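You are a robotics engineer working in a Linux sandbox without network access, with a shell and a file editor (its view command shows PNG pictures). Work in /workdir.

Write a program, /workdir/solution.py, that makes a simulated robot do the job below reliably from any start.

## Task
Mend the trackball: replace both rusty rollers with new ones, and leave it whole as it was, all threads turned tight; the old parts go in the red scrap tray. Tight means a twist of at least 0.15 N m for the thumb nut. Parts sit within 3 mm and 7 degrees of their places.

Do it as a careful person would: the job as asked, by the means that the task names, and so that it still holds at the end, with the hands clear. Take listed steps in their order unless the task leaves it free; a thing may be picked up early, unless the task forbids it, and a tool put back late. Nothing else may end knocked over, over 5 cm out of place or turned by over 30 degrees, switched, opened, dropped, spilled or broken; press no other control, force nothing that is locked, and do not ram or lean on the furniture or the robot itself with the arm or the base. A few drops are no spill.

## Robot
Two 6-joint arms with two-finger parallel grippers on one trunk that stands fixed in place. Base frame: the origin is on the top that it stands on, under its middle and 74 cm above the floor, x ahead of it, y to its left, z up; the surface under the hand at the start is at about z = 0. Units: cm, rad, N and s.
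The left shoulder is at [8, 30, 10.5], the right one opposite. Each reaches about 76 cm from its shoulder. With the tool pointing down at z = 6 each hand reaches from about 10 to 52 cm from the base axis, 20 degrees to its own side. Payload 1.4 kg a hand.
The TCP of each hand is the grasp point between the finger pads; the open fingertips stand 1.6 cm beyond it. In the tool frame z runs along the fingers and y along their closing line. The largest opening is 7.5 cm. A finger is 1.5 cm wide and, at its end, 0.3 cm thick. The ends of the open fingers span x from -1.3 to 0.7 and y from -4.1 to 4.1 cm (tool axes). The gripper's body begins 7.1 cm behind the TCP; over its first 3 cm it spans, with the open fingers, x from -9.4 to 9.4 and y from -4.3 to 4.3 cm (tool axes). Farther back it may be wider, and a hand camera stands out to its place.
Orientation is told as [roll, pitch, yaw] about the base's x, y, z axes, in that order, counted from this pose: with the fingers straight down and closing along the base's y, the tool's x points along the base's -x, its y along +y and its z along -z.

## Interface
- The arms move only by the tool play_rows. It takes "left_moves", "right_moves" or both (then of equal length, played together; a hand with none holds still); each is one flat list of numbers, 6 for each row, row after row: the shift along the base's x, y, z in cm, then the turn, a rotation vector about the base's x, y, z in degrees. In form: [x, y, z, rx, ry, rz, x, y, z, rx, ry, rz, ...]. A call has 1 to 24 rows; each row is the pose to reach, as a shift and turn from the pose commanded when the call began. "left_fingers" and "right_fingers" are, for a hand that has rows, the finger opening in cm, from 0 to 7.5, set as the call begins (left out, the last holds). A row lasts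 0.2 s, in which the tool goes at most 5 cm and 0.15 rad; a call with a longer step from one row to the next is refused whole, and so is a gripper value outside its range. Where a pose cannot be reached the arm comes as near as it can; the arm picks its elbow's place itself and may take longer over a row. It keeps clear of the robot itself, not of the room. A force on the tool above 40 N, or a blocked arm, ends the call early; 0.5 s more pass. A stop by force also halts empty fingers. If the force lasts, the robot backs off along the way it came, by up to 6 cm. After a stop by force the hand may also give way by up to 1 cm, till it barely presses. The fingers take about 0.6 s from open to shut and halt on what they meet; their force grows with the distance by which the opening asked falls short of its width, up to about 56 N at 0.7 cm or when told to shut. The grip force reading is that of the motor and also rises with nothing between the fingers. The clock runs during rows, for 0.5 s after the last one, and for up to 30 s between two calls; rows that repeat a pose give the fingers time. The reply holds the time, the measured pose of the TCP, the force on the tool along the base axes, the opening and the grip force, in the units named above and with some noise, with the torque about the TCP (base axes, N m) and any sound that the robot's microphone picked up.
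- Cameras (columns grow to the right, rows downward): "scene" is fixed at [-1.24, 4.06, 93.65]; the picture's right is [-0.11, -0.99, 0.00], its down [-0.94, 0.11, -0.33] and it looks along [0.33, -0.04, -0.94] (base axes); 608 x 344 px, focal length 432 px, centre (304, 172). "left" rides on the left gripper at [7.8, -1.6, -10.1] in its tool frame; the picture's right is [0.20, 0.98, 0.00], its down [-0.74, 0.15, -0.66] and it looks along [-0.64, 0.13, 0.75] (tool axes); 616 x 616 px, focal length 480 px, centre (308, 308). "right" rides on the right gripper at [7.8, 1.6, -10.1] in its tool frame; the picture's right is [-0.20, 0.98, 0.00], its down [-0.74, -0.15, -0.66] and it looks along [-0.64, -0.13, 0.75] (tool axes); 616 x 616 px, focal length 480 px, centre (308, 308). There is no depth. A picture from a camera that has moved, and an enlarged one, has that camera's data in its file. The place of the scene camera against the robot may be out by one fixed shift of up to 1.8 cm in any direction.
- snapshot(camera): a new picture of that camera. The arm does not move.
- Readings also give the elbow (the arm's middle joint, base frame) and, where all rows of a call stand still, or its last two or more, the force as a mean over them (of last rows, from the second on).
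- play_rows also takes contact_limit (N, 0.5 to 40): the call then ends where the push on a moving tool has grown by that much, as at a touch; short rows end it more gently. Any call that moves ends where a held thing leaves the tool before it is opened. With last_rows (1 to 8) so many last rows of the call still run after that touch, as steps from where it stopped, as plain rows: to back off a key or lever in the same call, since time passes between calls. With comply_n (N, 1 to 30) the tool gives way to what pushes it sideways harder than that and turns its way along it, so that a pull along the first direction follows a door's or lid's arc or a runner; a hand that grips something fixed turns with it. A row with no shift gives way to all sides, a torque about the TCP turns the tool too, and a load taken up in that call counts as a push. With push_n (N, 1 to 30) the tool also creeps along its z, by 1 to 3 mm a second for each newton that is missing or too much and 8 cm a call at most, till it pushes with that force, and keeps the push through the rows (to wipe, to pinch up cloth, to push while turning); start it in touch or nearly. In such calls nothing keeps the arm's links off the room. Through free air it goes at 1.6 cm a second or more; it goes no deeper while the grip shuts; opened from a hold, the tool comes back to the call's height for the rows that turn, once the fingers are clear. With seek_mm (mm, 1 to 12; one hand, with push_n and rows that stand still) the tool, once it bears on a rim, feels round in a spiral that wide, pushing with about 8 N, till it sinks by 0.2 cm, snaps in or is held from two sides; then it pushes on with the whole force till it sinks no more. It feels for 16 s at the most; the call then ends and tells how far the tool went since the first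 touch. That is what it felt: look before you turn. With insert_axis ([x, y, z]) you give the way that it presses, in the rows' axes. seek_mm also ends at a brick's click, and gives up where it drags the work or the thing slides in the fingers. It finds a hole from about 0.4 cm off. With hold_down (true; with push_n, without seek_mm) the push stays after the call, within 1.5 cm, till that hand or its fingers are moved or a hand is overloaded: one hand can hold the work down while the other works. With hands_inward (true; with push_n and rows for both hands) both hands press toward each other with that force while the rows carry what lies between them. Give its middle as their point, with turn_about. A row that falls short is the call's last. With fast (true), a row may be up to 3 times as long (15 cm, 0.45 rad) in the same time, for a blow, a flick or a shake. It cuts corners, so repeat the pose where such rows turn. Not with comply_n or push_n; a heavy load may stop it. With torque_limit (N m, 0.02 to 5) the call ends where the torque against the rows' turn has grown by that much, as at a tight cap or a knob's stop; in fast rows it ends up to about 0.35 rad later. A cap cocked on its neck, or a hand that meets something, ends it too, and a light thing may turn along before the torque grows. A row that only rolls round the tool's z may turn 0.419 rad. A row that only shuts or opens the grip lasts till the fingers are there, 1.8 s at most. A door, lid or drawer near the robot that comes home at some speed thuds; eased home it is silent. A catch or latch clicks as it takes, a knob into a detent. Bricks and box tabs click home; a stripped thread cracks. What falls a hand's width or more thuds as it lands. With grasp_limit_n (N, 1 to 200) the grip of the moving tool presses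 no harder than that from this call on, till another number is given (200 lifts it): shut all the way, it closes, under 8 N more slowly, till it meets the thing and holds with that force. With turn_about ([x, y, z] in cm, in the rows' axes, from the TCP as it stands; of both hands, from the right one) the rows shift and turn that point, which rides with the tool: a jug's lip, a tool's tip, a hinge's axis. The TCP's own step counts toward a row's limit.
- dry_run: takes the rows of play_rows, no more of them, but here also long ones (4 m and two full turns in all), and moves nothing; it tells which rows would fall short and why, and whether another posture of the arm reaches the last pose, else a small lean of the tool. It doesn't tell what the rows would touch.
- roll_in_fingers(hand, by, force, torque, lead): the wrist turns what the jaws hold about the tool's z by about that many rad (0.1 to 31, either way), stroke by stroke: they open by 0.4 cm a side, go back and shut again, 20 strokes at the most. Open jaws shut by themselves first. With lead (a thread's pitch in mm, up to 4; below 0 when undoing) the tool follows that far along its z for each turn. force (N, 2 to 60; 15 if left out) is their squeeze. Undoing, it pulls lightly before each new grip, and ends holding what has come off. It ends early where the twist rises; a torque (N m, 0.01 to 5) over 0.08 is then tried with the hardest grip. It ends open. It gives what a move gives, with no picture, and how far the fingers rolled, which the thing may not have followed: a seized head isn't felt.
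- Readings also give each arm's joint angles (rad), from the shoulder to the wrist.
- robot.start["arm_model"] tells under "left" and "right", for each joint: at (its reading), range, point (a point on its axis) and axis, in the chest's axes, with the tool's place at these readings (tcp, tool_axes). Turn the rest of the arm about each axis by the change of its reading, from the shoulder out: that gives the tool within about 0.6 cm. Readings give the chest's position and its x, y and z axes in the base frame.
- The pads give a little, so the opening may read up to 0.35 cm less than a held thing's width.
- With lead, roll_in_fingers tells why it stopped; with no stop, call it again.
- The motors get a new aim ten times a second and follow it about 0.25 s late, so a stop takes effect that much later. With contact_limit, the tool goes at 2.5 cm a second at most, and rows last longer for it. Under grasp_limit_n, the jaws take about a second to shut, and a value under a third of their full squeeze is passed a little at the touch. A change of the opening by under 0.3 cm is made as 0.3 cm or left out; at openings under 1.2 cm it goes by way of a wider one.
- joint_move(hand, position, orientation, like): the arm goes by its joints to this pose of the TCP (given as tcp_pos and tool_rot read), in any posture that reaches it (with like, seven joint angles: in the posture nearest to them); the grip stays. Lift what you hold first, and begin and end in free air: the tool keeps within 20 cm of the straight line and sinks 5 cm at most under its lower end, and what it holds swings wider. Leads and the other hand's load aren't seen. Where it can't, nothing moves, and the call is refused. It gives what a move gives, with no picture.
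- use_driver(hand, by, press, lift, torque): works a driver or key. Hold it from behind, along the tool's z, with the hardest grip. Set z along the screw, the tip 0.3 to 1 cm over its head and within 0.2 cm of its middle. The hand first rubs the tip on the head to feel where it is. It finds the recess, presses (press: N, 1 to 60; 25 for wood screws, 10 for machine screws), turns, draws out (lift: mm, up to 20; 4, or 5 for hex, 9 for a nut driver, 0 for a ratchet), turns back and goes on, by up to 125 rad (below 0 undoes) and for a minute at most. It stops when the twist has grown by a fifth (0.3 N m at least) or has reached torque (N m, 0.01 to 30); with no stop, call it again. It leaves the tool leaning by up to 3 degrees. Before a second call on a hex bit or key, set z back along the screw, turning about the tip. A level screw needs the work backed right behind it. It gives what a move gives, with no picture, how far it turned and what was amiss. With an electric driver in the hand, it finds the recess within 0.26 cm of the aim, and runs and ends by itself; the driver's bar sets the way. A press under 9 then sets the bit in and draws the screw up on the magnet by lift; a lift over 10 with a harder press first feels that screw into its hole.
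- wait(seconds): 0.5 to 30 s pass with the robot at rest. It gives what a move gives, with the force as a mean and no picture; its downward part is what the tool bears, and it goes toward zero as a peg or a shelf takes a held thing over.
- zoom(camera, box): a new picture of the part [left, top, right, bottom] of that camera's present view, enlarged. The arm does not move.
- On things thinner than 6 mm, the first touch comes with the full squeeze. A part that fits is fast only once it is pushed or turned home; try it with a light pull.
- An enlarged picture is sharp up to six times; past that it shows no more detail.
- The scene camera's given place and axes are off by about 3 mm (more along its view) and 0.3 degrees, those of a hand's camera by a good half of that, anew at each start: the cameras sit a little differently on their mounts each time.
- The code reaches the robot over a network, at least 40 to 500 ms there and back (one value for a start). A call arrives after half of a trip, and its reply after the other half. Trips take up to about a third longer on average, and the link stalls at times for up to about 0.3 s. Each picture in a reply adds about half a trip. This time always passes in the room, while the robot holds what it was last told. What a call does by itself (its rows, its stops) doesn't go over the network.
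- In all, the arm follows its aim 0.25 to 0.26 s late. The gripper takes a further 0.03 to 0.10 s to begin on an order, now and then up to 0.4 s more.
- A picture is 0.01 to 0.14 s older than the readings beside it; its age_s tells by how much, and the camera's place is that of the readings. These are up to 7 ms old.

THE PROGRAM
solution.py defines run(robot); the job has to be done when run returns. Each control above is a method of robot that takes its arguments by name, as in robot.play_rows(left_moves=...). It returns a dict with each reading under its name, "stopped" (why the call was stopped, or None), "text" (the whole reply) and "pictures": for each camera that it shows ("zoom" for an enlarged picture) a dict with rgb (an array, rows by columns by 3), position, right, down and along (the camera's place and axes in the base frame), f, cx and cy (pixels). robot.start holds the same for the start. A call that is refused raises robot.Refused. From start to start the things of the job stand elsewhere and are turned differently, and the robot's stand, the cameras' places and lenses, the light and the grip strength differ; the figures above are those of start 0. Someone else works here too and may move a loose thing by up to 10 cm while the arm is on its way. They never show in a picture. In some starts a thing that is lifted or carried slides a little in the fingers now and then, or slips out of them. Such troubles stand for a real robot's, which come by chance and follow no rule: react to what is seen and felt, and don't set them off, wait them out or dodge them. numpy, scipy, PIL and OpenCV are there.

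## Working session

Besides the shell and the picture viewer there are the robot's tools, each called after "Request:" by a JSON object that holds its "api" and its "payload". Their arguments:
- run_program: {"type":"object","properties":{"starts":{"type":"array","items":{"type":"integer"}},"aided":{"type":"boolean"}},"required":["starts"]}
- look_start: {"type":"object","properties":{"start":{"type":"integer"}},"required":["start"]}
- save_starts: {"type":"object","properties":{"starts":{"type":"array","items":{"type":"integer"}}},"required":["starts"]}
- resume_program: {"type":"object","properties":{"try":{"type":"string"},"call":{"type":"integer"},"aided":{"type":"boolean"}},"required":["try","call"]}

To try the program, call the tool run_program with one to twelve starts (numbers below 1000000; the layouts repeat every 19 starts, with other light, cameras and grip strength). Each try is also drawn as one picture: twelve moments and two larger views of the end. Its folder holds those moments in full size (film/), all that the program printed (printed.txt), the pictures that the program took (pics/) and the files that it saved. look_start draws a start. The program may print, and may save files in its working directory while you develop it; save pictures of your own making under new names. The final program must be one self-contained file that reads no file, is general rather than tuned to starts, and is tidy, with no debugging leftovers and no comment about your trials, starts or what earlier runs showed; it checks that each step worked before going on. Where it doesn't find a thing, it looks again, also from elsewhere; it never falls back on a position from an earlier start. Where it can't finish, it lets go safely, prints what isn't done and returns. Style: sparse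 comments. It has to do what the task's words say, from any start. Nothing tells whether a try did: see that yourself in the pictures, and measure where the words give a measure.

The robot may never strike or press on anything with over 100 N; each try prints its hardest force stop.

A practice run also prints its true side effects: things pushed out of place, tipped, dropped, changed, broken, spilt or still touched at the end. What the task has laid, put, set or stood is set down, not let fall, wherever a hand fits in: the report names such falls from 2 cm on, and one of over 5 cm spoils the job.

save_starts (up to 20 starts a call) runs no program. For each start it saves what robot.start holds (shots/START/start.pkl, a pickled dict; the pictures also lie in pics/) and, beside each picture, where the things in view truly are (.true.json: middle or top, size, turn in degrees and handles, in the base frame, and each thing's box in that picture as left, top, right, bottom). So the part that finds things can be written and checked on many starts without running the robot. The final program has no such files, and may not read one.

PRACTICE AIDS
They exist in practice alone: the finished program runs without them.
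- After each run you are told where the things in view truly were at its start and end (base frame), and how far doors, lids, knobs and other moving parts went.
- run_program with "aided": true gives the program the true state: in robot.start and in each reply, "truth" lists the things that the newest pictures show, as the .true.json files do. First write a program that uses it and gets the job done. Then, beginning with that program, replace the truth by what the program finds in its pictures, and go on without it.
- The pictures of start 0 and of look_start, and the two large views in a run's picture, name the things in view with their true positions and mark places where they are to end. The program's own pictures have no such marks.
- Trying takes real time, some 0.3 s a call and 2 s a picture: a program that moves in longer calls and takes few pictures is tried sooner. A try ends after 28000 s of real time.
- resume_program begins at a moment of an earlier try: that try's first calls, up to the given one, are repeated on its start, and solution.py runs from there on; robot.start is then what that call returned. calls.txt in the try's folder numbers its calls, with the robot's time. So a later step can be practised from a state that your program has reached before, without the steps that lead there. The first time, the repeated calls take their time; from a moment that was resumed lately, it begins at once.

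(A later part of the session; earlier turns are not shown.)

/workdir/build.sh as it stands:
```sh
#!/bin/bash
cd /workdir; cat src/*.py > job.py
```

```bash
cd /workdir; ./build.sh; wc job.py; sed -n 1,520p job.py
```

```text
 1893 11286 89637 job.py
import cv2
import numpy as np
from scipy.spatial.transform import Rotation

inv, norm, rad = np.linalg.inv, np.linalg.norm, np.radians
X, Y, Z = np.eye(3)
DOWN = np.diag([-1.0, 1.0, -1.0])
HERE = np.eye(4)
HANDS = ("left", "right")


class Mishap(Exception):
    """A step went wrong; it may be tried again."""


# ---------------------------------------------------------------- geometry

def turn(w):
    return cv2.Rodrigues(np.asarray(w, float))[0]


def rotvec(R):
    return Rotation.from_matrix(R[:3, :3]).as_rotvec()


def frame(p=(0, 0, 0), R=np.eye(3)):
    M = np.eye(4)
    M[:3, :3], M[:3, 3] = R, p
    return M


def flat(x, y, z=0.0, yaw=0.0):
    return frame((x, y, z), turn(Z * yaw))


def spun(axis, degrees):
    return frame(R=turn(axis * rad(degrees)))


def apply(M, P):
    return np.asarray(P, float) @ M[:3, :3].T + M[:3, 3]


def nudge(M, d):
    """M shifted by d[:3] and turned by d[3:] about its own origin, in the outer axes."""
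    return frame(M[:3, 3] + d[:3], turn(d[3:]) @ M[:3, :3])


def raised(M, height):
    return frame(M[:3, 3] + Z * height, M[:3, :3])


def gap(A, B):
    return np.r_[A[:3, 3] - B[:3, 3], rotvec(A[:3, :3] @ B[:3, :3].T)]


def unit(v):
    return v / (norm(v, axis=-1, keepdims=True) + 1e-12)


def heading(v):
    return np.arctan2(v[1], v[0])


def wrap(a, period=2 * np.pi):
    return (a + period / 2) % period - period / 2


# ---------------------------------------------------------------- shapes

def segment(a, b, step):
    a, b = np.asarray(a, float), np.asarray(b, float)
    n = max(2, int(norm(b - a) / step))
    return np.c_[a + np.outer((np.arange(n) + 0.5) / n, b - a), np.tile(unit(b - a), (n, 1))]


def circle(centre, radius, axis, step):
    u = unit(np.cross(axis, np.eye(3)[np.argmin(np.abs(axis))]))
    v = np.cross(axis, u)
    a = np.linspace(0, 2 * np.pi, max(16, int(2 * np.pi * radius / step)), endpoint=False)[:, None]
    return np.c_[centre + radius * (np.cos(a) * u + np.sin(a) * v), np.cos(a) * v - np.sin(a) * u]


def rectangle(x, y, z, step, corner=0.0):
    return np.vstack([segment((corner - x, s * y, z), (x - corner, s * y, z), step) for s in (-1, 1)]
                     + [segment((s * x, corner - y, z), (s * x, y - corner, z), step) for s in (-1, 1)])


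class Solid:
    """A box, cylinder or sphere along the axes: `curved` lists the axes across which it is round."""

    def __init__(self, centre, half, curved=(), step=None):
        self.centre, self.half = np.array(centre, float), np.array(half, float)
        self.curved, self.step = list(curved), step
        self.straight = [k for k in range(3) if k not in curved]

    def edges(self, eye):
        c, h, step = self.centre, self.half, self.step
        if not self.curved:
            out = []
            for k in range(3):
                along, u, v = np.roll(np.diag(h), -k, 0)
                out += [segment(c + i * u + j * v - along, c + i * u + j * v + along, step)
                        for i in (-1, 1) for j in (-1, 1)]
            return out
        r = h[self.curved[0]]
        to_eye = eye - c
        to_eye[self.straight] = 0
        s = min(r / norm(to_eye), 1.0)
        middle, reach = c + unit(to_eye) * r * s, r * np.sqrt(1 - s * s)
        if not self.straight:
            return [circle(middle, reach, unit(to_eye), step)]
        axis = np.eye(3)[self.straight[0]]
        end, side = axis * h, np.cross(axis, unit(to_eye)) * reach
        return ([circle(c + i * end, r, axis, step) for i in (-1, 1)]
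                + [segment(middle + i * side - end, middle + i * side + end, step) for i in (-1, 1)])

    def hides(self, eye, P):
        half = self.half - 0.012
        o, d = (eye - self.centre) / half, (P - eye) / half
        first, last = np.zeros(len(P)), np.ones(len(P))
        for k in self.straight:
            t = (np.array([[-1], [1]]) - o[k]) / np.where(d[:, k] == 0, 1e-12, d[:, k])
            first, last = np.maximum(first, t.min(0)), np.minimum(last, t.max(0))
        if self.curved:
            o, d = o[self.curved], d[:, self.curved]
            a, b = (d * d).sum(1) + 1e-12, d @ o
            root = np.sqrt(np.maximum(b * b - a * (o @ o - 1), 0))
            first, last = np.maximum(first, (-b - root) / a), np.minimum(last, (-b + root) / a)
        return first < last

    def distance(self, P):
        d = np.abs(P - self.centre)
        out = (d - self.half)[:, self.straight]
        if self.curved:
            out = np.c_[out, norm(d[:, self.curved], axis=1) - self.half[self.curved[0]]]
        return norm(np.maximum(out, 0), axis=1) + np.minimum(out.max(1), 0)

    def skin(self):
        U = np.stack(np.meshgrid(*[np.linspace(-1, 1, 3 + int(1.4 * h)) for h in self.half]), -1).reshape(-1, 3)
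        U = U[np.abs(U).max(1) == 1]
        U[:, self.curved] = unit(U[:, self.curved])
        return self.centre + U * self.half


def box(x, y, z, step=None):
    span = np.array([x, y, z], float)
    return Solid(span.mean(1), np.abs(span[:, 1] - span[:, 0]) / 2, (), step)


def peg(x, y, z, radius, step=None):
    return Solid((x, y, np.mean(z)), (radius, radius, (z[1] - z[0]) / 2), (0, 1), step)


def rod(x, radius, step=None):
    return Solid((np.mean(x), 0, 0), ((x[1] - x[0]) / 2, radius, radius), (1, 2), step)


def walls(x, y, z, thick):
    return ([box((-x, x), (s * y, s * (y - thick)), z) for s in (-1, 1)]
            + [box((s * x, s * (x - thick)), (-y, y), z) for s in (-1, 1)])


class Shape:
    """Solids (those with a step show their edges) and further edges, as points with tangents."""

    def __init__(self, solids, lines=()):
        self.solids, self.lines = list(solids), list(lines)
        self.skin = np.vstack([np.zeros((0, 3))] + [s.skin() for s in self.solids])
        P = np.vstack([self.skin] + [E[:, :3] for E in self.lines])
        self.bounds = box(*zip(P.min(0) - 0.1, P.max(0) + 0.1))

    def hides(self, eye, P):
        hidden = self.bounds.hides(eye, P)
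        if hidden.any():
            Q = P[hidden]
            hidden[hidden] = np.any([np.zeros(len(Q), bool)] + [s.hides(eye, Q) for s in self.solids], axis=0)
        return hidden

    def edges(self, eye):
        E = np.vstack(self.lines + [e for s in self.solids if s.step for e in s.edges(eye)])
        return E[~self.hides(eye, E[:, :3])]

    def distance(self, P):
        d = self.bounds.distance(P)
        near = d < 3
        if near.any():
            d[near] = np.min([s.distance(P[near]) for s in self.solids], axis=0)
        return d


class Group:
    """Shapes, each with its pose."""

    def __init__(self, items):
        self.items = [(shape, M, inv(M)) for shape, M in items]

    def hides(self, eye, P):
        hidden = np.zeros(len(P), bool)
        for shape, _, back in self.items:
            hidden |= shape.hides(apply(back, eye), apply(back, P))
        return hidden

    def edges(self, eye):
        out = []
        for shape, M, back in self.items:
            E = shape.edges(apply(back, eye))
            out.append(np.c_[apply(M, E[:, :3]), E[:, 3:] @ M[:3, :3].T])
        E = np.vstack(out)
        return E[~self.hides(eye, E[:, :3])]

    def distance(self, P):
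        return np.min([shape.distance(apply(back, P)) for shape, _, back in self.items], axis=0)


# ---------------------------------------------------------------- the hand

TIP, SPARE = 1.48, 1.45


def pointing(yaw, lean=0.0, towards=None):
    """Fingers down with the camera facing along yaw, then their tips leant towards a heading."""
    towards = yaw if towards is None else towards
    return turn(lean * np.array([np.sin(towards), -np.cos(towards), 0])) @ turn(Z * yaw) @ DOWN


def facing(M):
    return heading(M[:3, 1]) - np.pi / 2


def finger_points(width, side):
    """Corners of one finger: along its outer edge on the camera's side, then along its pad's far edge."""
    P = np.array([(0.66, 0.267, 1.38), (0.685, 0.708, -1.21), (0.675, 1.644, -3.42),
                  (-0.89, -0.039, 1.18), (-4.36, 0.134, -2.92), (0.5, -0.039, TIP), (-0.65, -0.039, TIP),
                  (0.664, 0.02, TIP), (0.664, 0.15, TIP)])
    return (P + (0, width / 2, 0)) * (1, side, 1)


def fingers(width):
    return Shape([], [segment(P[a], P[b], step) for P in (finger_points(width, s) for s in (-1, 1))
                      for a, b, step in ((0, 1, 0.2), (1, 2, 0.2), (3, 4, 0.2), (5, 6, 0.18), (7, 8, 0.04))])


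def hand_points(*widths):
    P = [(x, y, z) for x in (-9.4, -4.7, 0, 4.7, 9.4) for y in (-4.5, 0, 4.5) for z in (-7.1, -12)]
    for z in (TIP, 1.1, 0.6, 0, -0.7, -1.5, -2.4, -3.4, -5):
        far, thick = max(-0.65 - 0.84 * (TIP - z), -5.5), np.interp(z, (-5, -3.4, -1.2, TIP), (2.3, 1.65, 0.7, 0.27))
        for x in np.linspace(far, 0.68, 5):
            P += [(x, s * (w / 2 + np.interp(x, (far, 0), (0.25, thick))), z) for s in (-1, 1) for w in widths]
    return np.array(P)


LINK = Solid((0, 0, 0), [4.5] * 3, (0, 1, 2))
HAND = Shape([box((-9.4, 9.4), (-5, 5), (-26, -7)), box((-5.5, 1), (-5.5, 5.5), (-7, TIP))])


# ---------------------------------------------------------------- the parts, in the trackball's frame

BOARD_Z, FLOOR_Z, LID_Z, HALF, TRAY_FLOOR = 1.4, 2.0, 6.3, 6.4, 0.3
BOARD_HALF = np.array([15.0, 37.0])
STUDS = [flat(-5, 5, LID_Z), flat(5, -5, LID_Z)]
SEATS = [flat(3.35, 0, 3.6, np.pi / 2), flat(0, 3.35, 3.6)]
BALL_SEAT, BALL_REST = flat(0, 0, 4.92), flat(9, 14, 4.66)
THREAD, LEAD = 0.56, 0.1 / (2 * np.pi)
TIGHT = (0.42, 0.3)  # N m as read, at once or over a long turn: 0.15, the joints' friction and a margin


def bearings(foot):
    solids = []
    for s, stop in ((1, -0.12), (-1, -0.5)):
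        x = (1.2 * s, 1.7 * s)
        solids += [box(x, (-1.08, 1.08), (-foot, -0.82), 0.3),
                   box((1.77 * s, 2.06 * s), (-0.6, 0.6), (-foot, stop), 0.3)]
        solids += [box(x, (0.85 * t, 1.08 * t), (-0.82, -0.17), 0.3) for t in (-1, 1)]
    return Shape(solids)


BOARD = Shape([box((-15, 15), (-37, 37), (0, BOARD_Z), 0.8)])
BLOCKS = Shape([box(*((6.43 * s, 7.55 * s), (-1.79, 1.79))[::k], (BOARD_Z, 2.37), 0.4)
                for s in (-1, 1) for k in (-1, 1)])
RING = Shape([peg(9, 14, (BOARD_Z, 2.22), 1.89, 0.3)], [circle((9, 14, 2.22), 1.49, Z, 0.3)])
BASE = Shape(walls(HALF, HALF, (BOARD_Z, 4), 0.4)
             + [peg(*M[:2, 3], z, r, 0.2) for M in STUDS for z, r in (((FLOOR_Z, 5.97), 0.67), ((5.97, 6.83), 0.29))],
             [rectangle(h, h, z, 0.35) for h, z in ((HALF, 4), (6, 4), (6, FLOOR_Z), (HALF, BOARD_Z))])
CRADLES = [(bearings(1.8), flat(x, y, 3.2, np.pi / 2)) for x, y in ((-2.5, -19), (-10, -19), (-1.5, 32.5), (-9, 32.5))]
AROUND = [(shape, HERE) for shape in (BOARD, BLOCKS, RING)] + CRADLES
INSIDE = [(bearings(1.6), M) for M in SEATS]
IDLER = (Shape([rod((-0.75, 0.75), 0.7)]), flat(-2.37, -2.37, 3.6, -np.pi / 4))
LEAFLET = (Shape([box((0, 1), (-25, 25), (0, 33))]), frame((15, 0, 0), turn(Y * 0.61)))
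WALL = (Shape([box((-50, 50), (-60, -52), (0, 70))]), HERE)
TRUNK = Shape([peg(0, 0, (0, 4.5), 5), peg(0, 0, (0, 70), 4.5)]
              + [box((-4, 11), (20 * s, 40 * s), (0, 2)) for s in (-1, 1)]
              + [peg(6, 30 * s, (0, 14), 6) for s in (-1, 1)])


def ground(P):
    return np.where(np.all(np.abs(np.asarray(P)[..., :2]) < BOARD_HALF, -1), BOARD_Z, 0.0)


class Part:
    """A kind of thing: how it looks, how it lies, and how it may be held.

    paints: points of each colour; the first colour, at `key`, is what a search starts from.
    lies: (a pose in which it rests, the yaws to search), the usual one first; loose: axes it is seen to turn about.
    holds: (cost, its pose in the hand); spins: turns that leave it the same.
    rise: how far it is lifted straight up; stops: heights at which it is lined up on its way into a seat.
    """

    def __init__(self, name, shape, paints, key, lies, loose, grain,
                 holds=(), spins=(HERE,), width=0.0, length=0.0, force=30, rise=2.5, seats=(), stops=()):
        self.name, self.shape, self.key, self.grain = name, shape, np.array(key, float), grain
        self.paints = {colour: np.array(P, float)[:, :3] for colour, P in paints.items()}
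        self.lies, self.rest, self.loose = lies, lies[0][0], np.array(loose, float)
        self.holds, self.spins, self.force, self.rise = holds, spins, force, rise
        self.width, self.length, self.opening = width, length, width + SPARE
        self.seats, self.stops = seats, stops

    def across(self, held):
        """The width that the fingers close on."""
        return self.length if self.length and abs(held[1, 0]) > 0.7 else self.width

    def lying(self, x, y, yaw=0.0, z=None):
        return flat(x, y, ground((x, y)) if z is None else z, yaw) @ self.rest

    def levelled(self, pose, z=0.0):
        """The nearest pose in which it rests on a level at a height."""
        k = 0 if self.length else 2
        tilts = [np.arccos(rest[2, k]) - np.arccos(np.clip(pose[2, k], -1, 1)) for rest, _ in self.lies]
        best = np.argmin(np.abs(tilts))
        upright = turn(tilts[best] * unit(np.cross(Z, pose[:3, k]))) @ pose[:3, :3]
        return frame((*pose[:2, 3], z + self.lies[best][0][2, 3]), upright)

    def propped(self, pose, height):
        """A level pose and, where the part's far end is over another level, the pose tipped onto that."""
        ends = apply(pose, [self.key, self.key + self.length * X])
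        step = np.diff(height(ends))[0]
        if not 0.5 < abs(step) < 2:
            return [pose]
        return [pose, pose @ frame(self.key, turn(-Y * step / self.length)) @ frame(-self.key)]

    def off(self, pose, place):
        """How far a pose lies from a place, and by what angle that can be seen."""
        turned = [np.arccos(np.clip(pose[:3, k] @ place[:3, k], -1, 1))
                  for k in range(3) if np.delete(self.loose, k).all()]
        return norm(pose[:3, 3] - place[:3, 3]), max(turned, default=0.0)

    def slack(self, pose, shift, turns, axes=np.eye(3)):
        """Likely errors along and about the given axes, less the turns that can't be seen."""
        seen = pose[:3, :3] @ np.diag(self.loose) @ pose[:3, :3].T
        out = np.zeros((6, 6))
        out[:3, :3], out[3:, 3:] = axes * shift, seen @ (axes * turns)
        return out


def grip_at(point, pitch, yaw=0, pad=(0, 0, 0)):
    """A part's pose in the hand when a point of it lies at a point between the pads."""
    return frame(pad) @ inv(frame(point, pointing(rad(yaw), rad(pitch))))


def roller_holds(cost, x, yaws, pitches):
    return [(cost + abs(pitch - 10) / 15, grip_at((x, 0, 0), pitch, yaw, (-0.25, 0, TIP - 0.6)))
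            for yaw in yaws for pitch in pitches]


SEATING_HOLDS = roller_holds(0, 0, [0], (10, 5, 15, 0, 20, 26, -8))
ROLLER_HOLDS = (SEATING_HOLDS + roller_holds(1, 0, [180], (10, 5, 15, 0, 20, 26, -8))
                + roller_holds(2, 1.2, (0, 180), (10, 0, 20)) + roller_holds(2, -1.2, (0, 180), (10, 0, 20))
                + roller_holds(2.5, -0.7, (90, -90), [10]))


def roller(name, colour):
    shape = Shape([rod((-1.2, 1.2), 0.7, 0.15), rod((1.2, 1.7), 0.8, 0.15), rod((-1.7, -1.2), 0.8, 0.15),
                   rod((-2.9, -1.7), 0.3, 0.15), rod((-3.1, -2.9), 1.3, 0.15)])
    paints = {"black": np.vstack([circle(X * x, 0.62, X, 1) for x in (-3.1, -2.9)]),
              colour: np.vstack([circle(X * x, 0.7, X, 1) for x in (-0.9, -0.5, 0.5, 0.9)])}
    return Part(name, shape, paints, (-3, 0, 0), [(frame((0, 0, 0.98), turn(Y * 0.107)), range(0, 360, 15))],
                (0, 1, 1), 0.4, ROLLER_HOLDS, [spun(X, a) for a in range(-32, 33, 4)], width=1.32, length=4.7,
                seats=SEATS, stops=(1.0, 0.5, 0.2))


def nut_holds(height):
    return [(pitch / 15, grip_at((0, 0, height), pitch, 0, (-0.2, 0, 0))) for pitch in range(0, 22, 3)]


NEW, RUSTY = roller("new roller", "grey"), roller("rusty roller", "orange")
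LOOKALIKE = {NEW: RUSTY, RUSTY: NEW}
NUT = Part("thumb nut", Shape([peg(0, 0, (0.32, 1.2), 1.228, 0.15), peg(0, 0, (0, 0.32), 0.68, 0.15)],
                              [circle((0, 0, z), 0.32, Z, 0.15) for z in (0, 1.2)]),
           {"black": np.vstack([circle(Z * z, 0.85, Z, 1) for z in (0.32, 1.2)] + [circle(0.76 * Z, 1.22, Z, 1)])},
           (0, 0, 0.9), [(HERE, [0]), (flat(0, 0, 1.228) @ spun(Y, 90), range(0, 180, 15)),
                         (flat(0, 0, 1.2) @ spun(Y, 180), [0])], (1, 1, 0), 0.3,
           nut_holds(1.75), [spun(Z, a) for a in range(0, 360, 15)], width=2.27, seats=STUDS, stops=(0.7, 0.25))
TIGHTENING_HOLDS = nut_holds(2.0)  # higher, so that the fingertips can't rub on the cover
OVERTURNED = flat(0, 0, 1.52) @ spun(Y, 180)
TIPPING_HOLDS = [(cost, grip_at((0, 0, 0.76), pitch, 0, (x, 0, TIP - depth))) for pitch in range(0, 360, 10)
                 for cost, x, depth in ((0, 0, 0.7), (0.2, 0, 0.25), (0.4, 0.45, 0.15), (0.4, -0.45, 0.15))]
BALL = Part("ball", Shape([Solid((0, 0, 0), [2.86] * 3, (0, 1, 2), 0.25)]),
            {"orange": np.vstack([circle(Z * z, r, Z, 1) for z, r in ((2.7, 0.95), (2.05, 2.0))])},
            (0, 0, 0), [(flat(0, 0, 2.86), [0])], (0, 0, 0), 0.6,
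            [(pitch / 15, grip_at((0, 0, 0), pitch, 0, (-0.1, 0, TIP - 0.52 + 0.008 * pitch)))
             for pitch in range(0, 25, 4)],
            [spun(Z, a) for a in range(0, 360, 15)], width=5.62, rise=3.5, seats=(BALL_SEAT, BALL_REST), stops=(0.9,))
COVER = Part("cover", Shape([box((-HALF, HALF), (-HALF, HALF), (4, LID_Z), 0.35)]
                            + [box((-0.8 * s, 3.15 * s), (4.25 * s, 5.15 * s), (LID_Z, 7.3), 0.25) for s in (-1, 1)],
                            [circle((0, 0, LID_Z), 2.75, Z, 0.3)] + [circle(M[:3, 3], 0.37, Z, 0.15) for M in STUDS]),
             {"pale": circle((0, 0, LID_Z), 3.7, Z, 1)}, (0, 3.6, LID_Z),
             [(flat(0, 0, -4), range(-90, 90, 10))], (1, 1, 1), 0.8,
             [(abs(pitch - 6) / 15, grip_at((x * s, 4.7 * s, 7.98), pitch, yaw + 90 - 90 * s))
              for s in (1, -1) for x, yaw in ((0.2, 0), (1.0, 180)) for pitch in range(0, 25, 3)],
             width=0.9, force=200, rise=5.0, seats=(HERE,), stops=(3.2, 1.4, 1.1, 0.6))
TRAY = Part("scrap tray", Shape(walls(7.3, 4.85, (0, 2.48), 0.15),
                                [rectangle(x, y, z, 0.3, 0.9)
                                 for x, y, z in ((7.5, 5, 2.48), (7.23, 4.74, 2.48), (7.3, 4.85, 0))]),
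            {"red": rectangle(6, 3.7, 2.5, 1.5)}, (0, 0, 1.5), [(HERE, range(0, 180, 10))], (1, 1, 1), 0.8)
WHOLE = Part("trackball", Group(AROUND + [(BASE, HERE), (COVER.shape, HERE), (BALL.shape, BALL_SEAT)]
                                + [(NUT.shape, M) for M in STUDS]),
             {"orange": apply(BALL_SEAT, BALL.paints["orange"]), "grey": COVER.paints["pale"],
              "black": np.vstack([apply(M, circle(1.2 * Z, 0.8, Z, 1)[:, :3]) for M in STUDS])},
             (0, 0, 7), [(HERE, range(-45, 46, 5))], (1, 1, 1), 0.8)


# ---------------------------------------------------------------- fitting shapes to pictures

def sample(image, uv):
    uv = np.asarray(uv, np.float32)
    return cv2.remap(image, uv[..., 0], uv[..., 1], cv2.INTER_LINEAR, borderMode=cv2.BORDER_REPLICATE)


class View:
    """A picture, its camera's pose, and the part of it that the fingers leave free."""

    def __init__(self, picture):
        self.rgb, self.f = picture["rgb"], picture["f"]
        self.middle = np.array([picture["cx"], picture["cy"]]) - 0.5
        u, _, v = np.linalg.svd(np.c_[picture["right"], picture["down"], picture["along"]])
        self.pose = frame(picture["position"], u @ v)
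        self.size = np.array(self.rgb.shape[1::-1])
        self.free = np.ones(self.rgb.shape[:2], np.uint8)
        self.screens, self.maps, self.masks = Group([]), {}, {}
        self.tone = cv2.GaussianBlur(np.sqrt(self.rgb.astype(np.float32) + 6), (0, 0), 0.9)

    def pixels(self, Q):
        return Q[..., :2] / np.maximum(Q[..., 2:], 0.5) * self.f + self.middle

    def project(self, P):
        return self.pixels(apply(inv(self.pose), P))

    def on_plane(self, uv, z):
        uv = np.asarray(uv, float)
        ray = np.concatenate([(uv - self.middle) / self.f, np.ones_like(uv[..., :1])], -1) @ self.pose[:3, :3].T
        return self.pose[:3, 3] + ray * ((z - self.pose[2, 3]) / np.minimum(ray[..., 2:], -1e-3))

    def shows(self, uv, margin=3):
        inside = np.all((uv >= margin) & (uv < self.size - 1 - margin), -1)
        i = np.clip(np.rint(uv), 0, self.size - 1).astype(int)
        return inside & (self.free[i[..., 1], i[..., 0]] > 0)

    def sees(self, P):
        seen = self.shows(self.project(P))
        seen[seen] = ~self.screens.hides(self.pose[:3, 3], P[seen])
        return seen

    def block(self, points, margin=7):
        hull = cv2.convexHull(np.rint(self.project(points)).astype(np.int32))
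        cv2.fillConvexPoly(self.free, hull, 0)
        cv2.polylines(self.free, [hull], True, 0, margin)

    def edges(self, shape, M):
        """The shape's edge points that can be seen when it stands at M, in its own frame."""
        E = shape.edges(apply(inv(M), self.pose[:3, 3]))
        return E[self.sees(apply(M, E[:, :3]))]

    def shown(self, shape, M):
        """The share of a shape's edges that nothing else hides."""
        return len(self.edges(shape, M)) / len(shape.edges(apply(inv(M), self.pose[:3, 3])))

    def mask(self, colour):
        """Where the picture has a colour; tint and brightness are judged against the blue board."""
        if not self.masks:
            r, g, b = np.moveaxis(2 * np.log(self.tone), 2, 0)
            r, b = r - g, b - g
            blue = (r < -0.06) & (r > -0.33) & (b > 0.01) & (b < 0.28) & (g > 4.2) & (self.free > 0)
            uv = np.argwhere(blue[::4, ::4])[:, ::-1] * 4
            u, v = uv[ground(self.on_plane(uv, BOARD_Z)) > 0].T
            r0, b0, g0 = -0.17, 0.11, np.percentile(g, 70)
            if len(u) > 300:
                r0, b0, g0 = (np.median(c[v, u]) for c in (r, b, g))
            plain = (np.abs(r) < 0.36) & (np.abs(b) < 0.36)
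            dark = np.full(g.shape, g0 - 0.6)
            for tinted in (r > 0.76, r < -0.36):  # the tray and the table lend black things their colour
                dark[tinted] = np.median(np.r_[g[tinted], g0]) - 0.5
            self.masks = {"black": (np.abs(b) < 0.3) & (cv2.erode(g, np.ones((3, 3))) < dark),
                          "grey": plain & (g > g0 - 1.1),
                          "pale": plain & (r - b > r0 - b0 + 0.17) & (g > g0 - 0.9),
                          "orange": (r > 0.36) & (b < -0.22 * r - 0.15), "red": (r > 0.6) & (b > -0.22 * r - 0.1),
                          "bare": (np.hypot(r - r0, b - b0) < 0.11) & (g > g0 - 1.0) | (r < -0.4)}
        return self.masks[colour]

    def share(self, colour, P, unseen=0.5):
        """The share of the points (last but one axis) that show in a colour."""
        uv = self.project(P)
        i = np.clip(np.rint(uv), 0, self.size - 1).astype(int)
        return np.where(self.shows(uv), self.mask(colour)[i[..., 1], i[..., 0]], unseen).mean(-1)

    def normals(self, E, M):
        uv = self.project(apply(M, E[:, :3]))
        t = unit(self.project(apply(M, E[:, :3] + 0.01 * E[:, 3:6])) - uv)
        return uv, t[:, ::-1] * (1, -1)

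    def edge_maps(self, spread):
        """Edge strength from 0 to 255 for each of 12 directions, spread over so many pixels."""
        if not self.maps:
            gx, gy = (cv2.Sobel(self.tone, cv2.CV_32F, *k, scale=1 / 8) for k in ((1, 0), (0, 1)))
            xx, xy, yy = (gx * gx).sum(2), (gx * gy).sum(2), (gy * gy).sum(2)
            self.maps[0] = []
            for a in np.arange(12) * np.pi / 12:
                c, s = np.float32(np.cos(a)), np.float32(np.sin(a))
                across = np.maximum(c * c * xx + 2 * c * s * xy + s * s * yy, 0)
                e = np.maximum(np.sqrt(across) - 2 * np.sqrt(np.maximum(xx + yy - across, 0)) - 0.04, 0)
                self.maps[0].append((255 * e / (e + 0.2)).astype(np.uint8) * self.free)
```

```bash
cd /workdir; cat turns.py; tail -n 75 runs/054_start505054/trace.txt | cut -c1-200; ls runs/054_start505054
```

```text
import glob,re,sys
for run in sorted(sum([glob.glob('/workdir/runs/%s*'%a) for a in sys.argv[1:]],[])):
    tot={}; step=None; hand={}; last={}
    for l in open(run+'/trace.txt'):
        m=re.search(r'STEP (\d+)',l)
        if m: step=int(m[1])
        if step not in (6,7,16,17): continue
        m=re.search(r'travel (\w+) .* l(\d+)',l)
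        if m and step not in last: hand[step]=m[1][0]+m[2]
        m=re.search(r' wind (-?[\d.]+)',l)
        if m: tot[step]=tot.get(step,0)+float(m[1]); last[step]=1
        m=re.search(r'twist_home \w+ \[(.*?)\]',l)
        if m: tot[step]-=0.08*len(m[1].split(','))*0.95
    print(run[-12:],' '.join('%d %s %.2f |'%(k,hand.get(k),v/6.283) for k,v in tot.items()))
#621    settle z3.67 [0.10 0.01 0.33] -> [0.05 -0.03 -0.14 -0.2 0.3 -0.4] n1 F[-4.6, 6.5, -1.2] T[-0.06, 0.01, -0.02] w3.76 g0
#622   locate thumb nut 0.74/1.00 [-0.03 0.02 0.04 0.4 0.3 -0.0] (4.04 -11.83 1.41 y-0)  case 0.61/108[0.02 0.01 -0.00 -0.0 -0.0 0.1] ar 0.70/54[0.02 0.01 -0.03 0.1 -0.0 -0.0]
#626    settle z3.16 [-0.03 0.05 0.06] -> [0.03 0.02 0.02 0.0 0.2 -0.2] n3 F[0.3, -1.0, -0.2] T[-0.03, -0.03, 0.04] w3.76 g0
#627    grip (0, 30) (3.89 -11.77 3.13 y-44 l0) F[4.3, -5.9, 2.1] T[-0.04, 0.06, 0.01] w2.37 g28
#630   load thumb nut None [-0.06 -0.02 -0.04 -0.1 0.1 0.0] (4.07 -11.80 4.12 y-45) w2.34 case 0.66/120[-0.00 0.04 0.02 0.0 0.0 0.1] ar 0.64/93[0.02 0.00 -0.07 0.1 -0.0 -0.1]
#632   travel left (4.82 -5.37 10.81 y67 l1) 8.6s
#633   load thumb nut None [-0.00 -0.00 0.00 -0.0 0.5 -0.0] (4.80 -5.20 9.13 y66) w2.34 case 0.68/459[-0.09 -0.01 -0.04 0.0 0.2 -0.1] ar 0.64/122[-0.00 -0.01 0.02 -0.0 -0.0 -0.1]
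#641    settle z9.24 [0.02 -0.00 0.18] -> [-0.05 -0.05 0.12 -0.6 0.1 -0.4] n7 F[-0.3, 1.4, -1.0] T[-0.01, 0.01, -0.01] w2.34 g27
#642   load thumb nut None [0.00 -0.00 -0.00 -0.0 0.2 -0.0] (5.19 -4.88 7.54 y66) w2.34 case 0.62/352[0.12 0.07 0.10 -0.0 -0.2 0.1] ar 0.71/113[0.01 0.00 0.01 -0.0 -0.0 0.0]
#648    settle z8.78 [-0.10 -0.01 -0.35] -> [-0.04 -0.01 -0.02 -0.1 -0.0 -0.5] n5 F[1.4, -1.9, 0.2] T[-0.08, 0.0, 0.05] w2.31 g25
#649   load thumb nut None [0.09 -0.01 -0.04 0.1 2.6 -0.0] (4.96 -5.15 7.10 y66) w2.31 case 0.61/359[0.04 0.03 -0.03 0.1 -0.0 0.0] ar 0.67/113[0.01 -0.00 0.00 -0.1 0.1 0.0]
#654    settle z8.49 [-0.05 0.12 -0.22] -> [-0.02 0.00 -0.13 0.0 -0.1 -0.6] n4 F[3.3, -2.7, 2.4] T[-0.01, 0.03, -0.01] w2.29 g29
#657    wind -3.79 [0.02 -0.07 0.59 -0.6 -0.3 0.8] F[3.5, -4.0, 4.5] T[-0.02, 0.02, 0.08] w2.29 g29
#659    stud [-0.16  0.02  2.01] (5.24 -4.95 8.62 y-151 l4) F[-5.2, 5.2, -2.3] T[-0.1, 0.03, 0.03] w2.28 g29
#661    stud [-0.11  0.09  2.35] (5.20 -4.92 9.00 y-151 l4) F[-5.2, 6.5, -4.8] T[-0.07, 0.0, 0.06] w2.28 g28
#664    stud [-0.07  0.13  2.79] (5.18 -4.88 9.45 y-151 l4) F[-3.5, 3.5, -3.1] T[-0.06, 0.0, 0.03] w2.28 g28
#667   load thumb nut None [0.06 0.00 -0.01 -0.0 -4.2 0.0] (5.05 -4.85 10.38 y-151) w2.28 case 0.69/300[-0.15 -0.01 -0.03 0.1 0.2 -0.1] ar 0.71/135[0.01 0.01 0.01 -0.0 -0.0 0.0]
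#669   travel left (5.15 -4.98 10.88 y67 l0) 8.9s
#670   load thumb nut None [-0.01 -0.00 0.01 -0.1 -0.0 -0.0] (5.07 -4.98 9.21 y66) w2.28 case 0.65/463[-0.11 -0.01 -0.07 0.1 0.2 -0.3] ar 0.64/115[0.00 -0.02 0.03 -0.1 -0.0 -0.1]
#671    settle z9.19 [-0.02 0.02 -0.03] -> [-0.02 0.02 -0.03 -0.3 -0.2 -0.6] n0 F[4.0, -2.0, 1.6] T[0.02, 0.03, 0.0] w2.28 g28
#672   load thumb nut None [-0.00 -0.00 0.00 -0.1 -0.0 -0.0] (5.20 -5.09 7.68 y66) w2.28 case 0.63/349[0.01 -0.02 0.10 -0.1 -0.1 -0.0] ar 0.75/114[0.01 -0.00 0.02 -0.1 -0.0 0.0]
#673    settle z8.75 [0.01 0.01 0.12] -> [0.01 0.01 0.12 -0.2 -0.3 -0.6] n0 F[1.6, -2.6, 0.9] T[0.09, 0.05, 0.02] w2.19 g28
#674   load thumb nut None [0.06 0.01 0.04 0.1 0.6 -0.0] (5.04 -5.09 6.91 y66) w2.19 case 0.60/355[-0.04 -0.00 -0.04 0.1 0.1 -0.1] ar 0.66/107[0.01 -0.01 0.02 -0.0 -0.0 0.0]
#681    settle z8.54 [0.19 0.21 -0.08] -> [0.04 0.04 -0.01 0.1 -0.2 -0.3] n6 F[-0.7, 1.9, -0.8] T[-0.19, 0.02, -0.01] w2.19 g28
#684    wind -3.78 [0.01 -0.07 0.42 -0.6 0.0 1.4] F[2.5, -5.5, 4.0] T[-0.14, 0.15, 0.08] w2.19 g28
#686    stud [-0.08  0.01  1.85] (5.00 -5.12 8.50 y-151 l1) F[-3.9, 4.6, -2.4] T[-0.17, 0.03, 0.04] w2.19 g28
#691    grip (3.7199999999999998,) (5.01 -5.19 8.51 y-151 l1) F[-0.9, 1.1, -0.6] T[0.0, 0.0, 0.0] w3.69 g0
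#692   travel left (4.94 -4.88 10.93 y-43 l0) 7.1s
#693   gauge 0.500 -> 0.515 case 0.73/112[-0.07 -0.05 -0.18 0.1 0.3 -0.1] ar -
#695    settle z10.01 [0.11 0.10 0.42] -> [0.06 -0.06 0.40 -0.4 -0.4 -0.3] n1 F[-5.6, 4.3, -3.3] T[-0.06, -0.02, 0.04] w3.69 g0
#696    settle z8.81 [0.07 0.14 0.08] -> [0.07 0.14 0.08 0.1 0.1 -0.1] n0 F[4.0, -4.0, 2.3] T[0.05, 0.03, 0.02] w3.69 g0
#700    settle z8.80 [0.15 0.15 -0.08] -> [-0.05 -0.08 0.01 -0.1 -0.2 -0.4] n2 F[-5.1, 2.8, -3.1] T[0.0, -0.03, 0.0] w3.69 g0
#701    wind -3.78 [-0.02 -0.12 0.01 -0.5 0.2 1.5] F[4.2, -5.3, 3.1] T[-0.02, 0.12, 0.06] w2.25 g29
#706    settle z8.74 [0.16 0.14 -0.00] -> [0.19 -0.04 0.03 -0.3 -0.5 -0.2] n3 F[-1.7, 2.3, -1.5] T[-0.03, -0.02, -0.01] w3.75 g0
#707    wind -3.78 [-0.12 -0.13 0.02 -0.4 0.8 1.2] F[4.8, -6.7, 3.3] T[-0.01, 0.03, 0.03] w2.29 g34
#711    settle z8.68 [0.03 0.25 0.02] -> [-0.02 0.00 -0.16 -0.3 -0.3 -0.3] n2 F[-7.6, 3.7, -3.0] T[-0.01, -0.05, 0.06] w3.70 g0
#712    wind -3.79 [-0.12 -0.15 0.22 -0.6 0.4 0.9] F[0.3, -0.9, 1.4] T[0.1, 0.19, 0.08] w2.33 g34
#715    settle z8.62 [-0.00 0.20 -0.04] -> [0.05 0.06 0.01 -0.3 -0.1 -0.4] n1 F[3.0, -3.0, 1.4] T[0.03, 0.06, -0.05] w3.74 g0
#716    wind -3.78 [0.04 -0.00 -0.03 -0.2 0.3 1.4] F[4.6, -5.4, 2.4] T[-0.17, -0.15, 0.06] w2.33 g34
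#721    settle z8.56 [0.08 0.21 0.10] -> [0.06 -0.19 0.05 -0.2 -0.4 -0.2] n3 F[0.1, -0.4, 0.5] T[0.08, -0.06, 0.0] w3.72 g0
#722    wind -3.78 [-0.12 -0.09 -0.04 -0.1 0.5 1.3] F[0.9, -3.9, 2.6] T[-0.23, -0.04, 0.06] w2.21 g26
#727    settle z8.50 [0.06 0.22 0.02] -> [0.10 0.07 0.01 0.1 -0.4 -0.1] n3 F[-3.6, 2.5, -0.4] T[0.02, 0.02, 0.0] w3.70 g0
#728    wind -3.78 [-0.01 -0.04 0.02 -0.4 0.4 1.5] F[2.2, -1.9, 0.9] T[-0.2, 0.03, 0.05] w2.21 g27
#733    settle z8.44 [0.04 0.12 0.13] -> [0.02 0.09 0.01 -0.6 0.2 -0.4] n3 F[-3.2, 2.0, -1.6] T[0.03, 0.03, -0.01] w3.70 g0
#734    wind -3.78 [-0.03 -0.04 0.10 -0.4 0.4 1.4] F[5.7, -6.4, 2.5] T[0.02, 0.15, 0.07] w2.26 g34
#738    settle z8.38 [0.04 0.20 0.09] -> [0.03 0.02 0.00 -0.2 -0.0 -0.3] n2 F[4.5, -3.2, 1.1] T[0.0, 0.03, -0.02] w3.67 g0
#739    grip (0,) (4.85 -5.26 8.32 y66 l0) F[-0.4, 0.6, 0.0] T[-0.08, -0.09, -0.06] w2.31 g60
#741    wind -3.49 [-0.13 -0.12 0.03 -0.4 0.4 0.9] F[6.7, -7.0, 3.1] T[0.16, 0.13, 0.12] w2.29 g60
#744    twist_home False [0.08, 0.08, 0.04] (5.08 -4.98 8.34 y-147 l1) F[2.5, -3.5, 1.6] T[-0.38, -0.13, 0.04] w2.29 g60
#745    grip (0,) (5.08 -4.89 8.32 y-146 l1) F[-3.6, 2.7, -0.2] T[-0.3, -0.26, -0.1] w2.29 g60
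#749    settle z8.32 [0.10 0.23 0.06] -> [-0.04 -0.00 -0.26 -0.2 -0.2 -0.3] n2 F[-4.1, 2.5, -1.8] T[0.02, -0.06, -0.01] w3.70 g0
#750    grip (0,) (4.91 -5.20 8.62 y66 l0) F[-2.6, 1.1, -0.4] T[-0.02, -0.11, -0.05] w2.29 g60
#751 !! play_rows stopped in row 9 (left hand): the torque grew by the amount asked; the commanded pose is now the measured one stopped in row 9 (left hand): the torque grew by the amount asked; the c
#751    wind -0.60 [-0.09 -0.14 0.30 0.3 0.1 166.5] F[1.9, -1.0, 1.5] T[-0.09, -0.07, -0.13] w2.26 g60
#759    twist_home True [0.22, 0.06, 0.22, 0.22, 0.3, 0.35, 0.4, 0.51] (4.88 -5.18 8.57 y-2 l0) F[-7.7, 6.8, 0.5] T[-0.06, 0.06, 0.51] w2.15 g60
#760    grip (0,) (4.89 -5.14 8.61 y-1 l0) F[-2.4, 2.9, -0.4] T[-0.25, 0.03, -0.04] w2.15 g60
#762    settle z8.31 [-0.01 -0.04 0.13] -> [-0.01 -0.04 0.13 -0.3 0.0 -0.6] n0 F[8.1, -6.9, 2.4] T[0.01, 0.08, 0.03] w3.75 g0
#763    grip (0,) (4.84 -4.98 8.16 y-0 l0) F[-1.9, 2.0, -0.7] T[-0.22, -0.06, 0.0] w2.17 g60
#765    twist_home True [0.45, 0.55] (4.78 -5.04 8.16 y-6 l1) F[-7.1, 5.8, 0.2] T[-0.04, 0.02, 0.55] w2.17 g60
#766    grip (0,) (4.84 -5.02 8.17 y-6 l1) F[-0.2, -0.8, 0.1] T[0.05, 0.07, 0.0] w2.17 g60
#767    grip (3.7199999999999998,) (4.89 -4.97 8.16 y-5 l1) F[0.6, 0.2, 0.6] T[-0.01, 0.01, -0.02] w3.76 g0
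#769   gauge 0.013 -> -0.021 case 0.76/151[0.06 -0.07 -0.05 -0.1 -0.1 -0.0] ar -
#769 CHECKPOINT 18 t=1226
#769 STEP 18 checking the scrap tray
#770   travel left (-6.17 32.07 15.17 y1 l1) 5.0s
#771   travel right (6.01 -27.10 9.91 y18 l4) 2.8s
#772    grip (7.5,) (5.98 -27.12 9.93 y18 l4) F[-2.0, -1.3, -1.6] T[0.05, -0.02, 0.02] w7.50 g0
#773   locate rusty roller 0.72/1.00 [0.03 0.07 -0.05 0.0 0.3 0.2] (8.84 -26.18 2.66 y-1)  case - ar -
#773 CHECKPOINT 19 t=1235
#773 STEP 19 checking the scrap tray
#774   travel right (5.98 -21.80 9.82 y26 l4) 2.9s
#775   locate rusty roller 0.70/1.00 [0.19 0.14 -0.07 0.0 0.3 0.2] (8.82 -20.19 2.66 y-1)  case - ar -
#775 CHECKPOINT 20 t=1238
#775 RECOVER {'keep': False}
#777   travel right (-6.71 -40.58 15.08 y-3 l1) 3.0s
calls.txt
cp_00.pkl
cp_01.pkl
cp_02.pkl
cp_03.pkl
cp_04.pkl
cp_05.pkl
cp_06.pkl
cp_07.pkl
cp_08.pkl
cp_09.pkl
cp_10.pkl
cp_11.pkl
cp_12.pkl
cp_13.pkl
cp_14.pkl
cp_15.pkl
cp_16.pkl
cp_17.pkl
cp_18.pkl
cp_19.pkl
cp_20.pkl
film
film.png
k0004_board.pkl
k0006_peer.pkl
k0008_peer.pkl
k0010_peer.pkl
k0020_spot001.pkl
k0020_spot002.pkl
k0020_spot003.pkl
k0020_spot004.pkl
k0020_spot005.pkl
k0020_spot006.pkl
k0020_spot007.pkl
k0020_spot008.pkl
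k0020_spot009.pkl
k0020_spot010.pkl
k0020_spot011.pkl
k0020_spot012.pkl
k0020_spot013.pkl
k0020_spot014.pkl
k0020_spot015.pkl
k0020_spot016.pkl
k0022_peer.pkl
k0024_peer.pkl
k0026_peer.pkl
k0028_peer.pkl
k0028_spot017.pkl
k0030_locate.pkl
k0033_locate.pkl
k0035_locate.pkl
k0037_gauge.pkl
k0042_gauge.pkl
k0046_gauge.pkl
k0052_gauge.pkl
k0058_gauge.pkl
k0064_gauge.pkl
k0070_gauge.pkl
k0076_gauge.pkl
k0082_gauge.pkl
k0091_gauge.pkl
k0102_gauge.pkl
k0116_load.pkl
k0119_load.pkl
k0123_locate.pkl
k0125_gauge.pkl
k0129_gauge.pkl
k0133_gauge.pkl
k0137_gauge.pkl
k0143_gauge.pkl
k0147_gauge.pkl
k0151_gauge.pkl
k0157_gauge.pkl
k0161_gauge.pkl
k0170_gauge.pkl
k0179_gauge.pkl
k0192_load.pkl
k0195_load.pkl
k0199_locate.pkl
k0201_locate.pkl
k0204_locate.pkl
k0206_locate.pkl
k0213_load.pkl
k0215_load.pkl
k0219_locate.pkl
k0221_locate.pkl
k0223_locate.pkl
k0225_locate.pkl
k0234_load.pkl
k0236_load.pkl
k0246_load.pkl
k0250_locate.pkl
k0253_locate.pkl
k0260_locate.pkl
k0266_locate.pkl
k0272_load.pkl
k0274_locate.pkl
k0276_load.pkl
k0280_locate.pkl
k0282_locate.pkl
k0284_locate.pkl
k0286_locate.pkl
k0300_load.pkl
k0302_load.pkl
k0307_peer.pkl
k0307_spot018.pkl
k0310_locate.pkl
k0313_locate.pkl
k0318_locate.pkl
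k0321_locate.pkl
k0326_load.pkl
k0328_locate.pkl
k0330_load.pkl
k0334_locate.pkl
k0336_locate.pkl
k0339_locate.pkl
k0342_locate.pkl
k0347_load.pkl
k0349_load.pkl
k0357_load.pkl
k0364_load.pkl
k0370_load.pkl
k0374_locate.pkl
k0376_locate.pkl
k0379_locate.pkl
k0387_locate.pkl
k0402_load.pkl
k0405_load.pkl
k0411_load.pkl
k0422_load.pkl
k0433_load.pkl
k0437_locate.pkl
k0440_locate.pkl
k0446_locate.pkl
k0448_locate.pkl
k0454_load.pkl
k0456_load.pkl
k0461_load.pkl
k0465_locate.pkl
k0467_locate.pkl
k0469_locate.pkl
k0472_locate.pkl
k0477_load.pkl
k0479_load.pkl
k0487_load.pkl
k0493_load.pkl
k0499_load.pkl
k0501_load.pkl
k0505_locate.pkl
k0507_locate.pkl
k0509_locate.pkl
k0511_locate.pkl
k0516_load.pkl
k0519_load.pkl
k0523_load.pkl
k0527_load.pkl
k0543_gauge.pkl
k0613_gauge.pkl
k0615_locate.pkl
k0619_locate.pkl
k0622_locate.pkl
k0630_load.pkl
k0633_load.pkl
k0642_load.pkl
k0649_load.pkl
k0667_load.pkl
k0670_load.pkl
k0672_load.pkl
k0674_load.pkl
k0693_gauge.pkl
k0769_gauge.pkl
k0773_locate.pkl
k0775_locate.pkl
log.pkl
pics
printed.txt
solution.py
trace.txt
```

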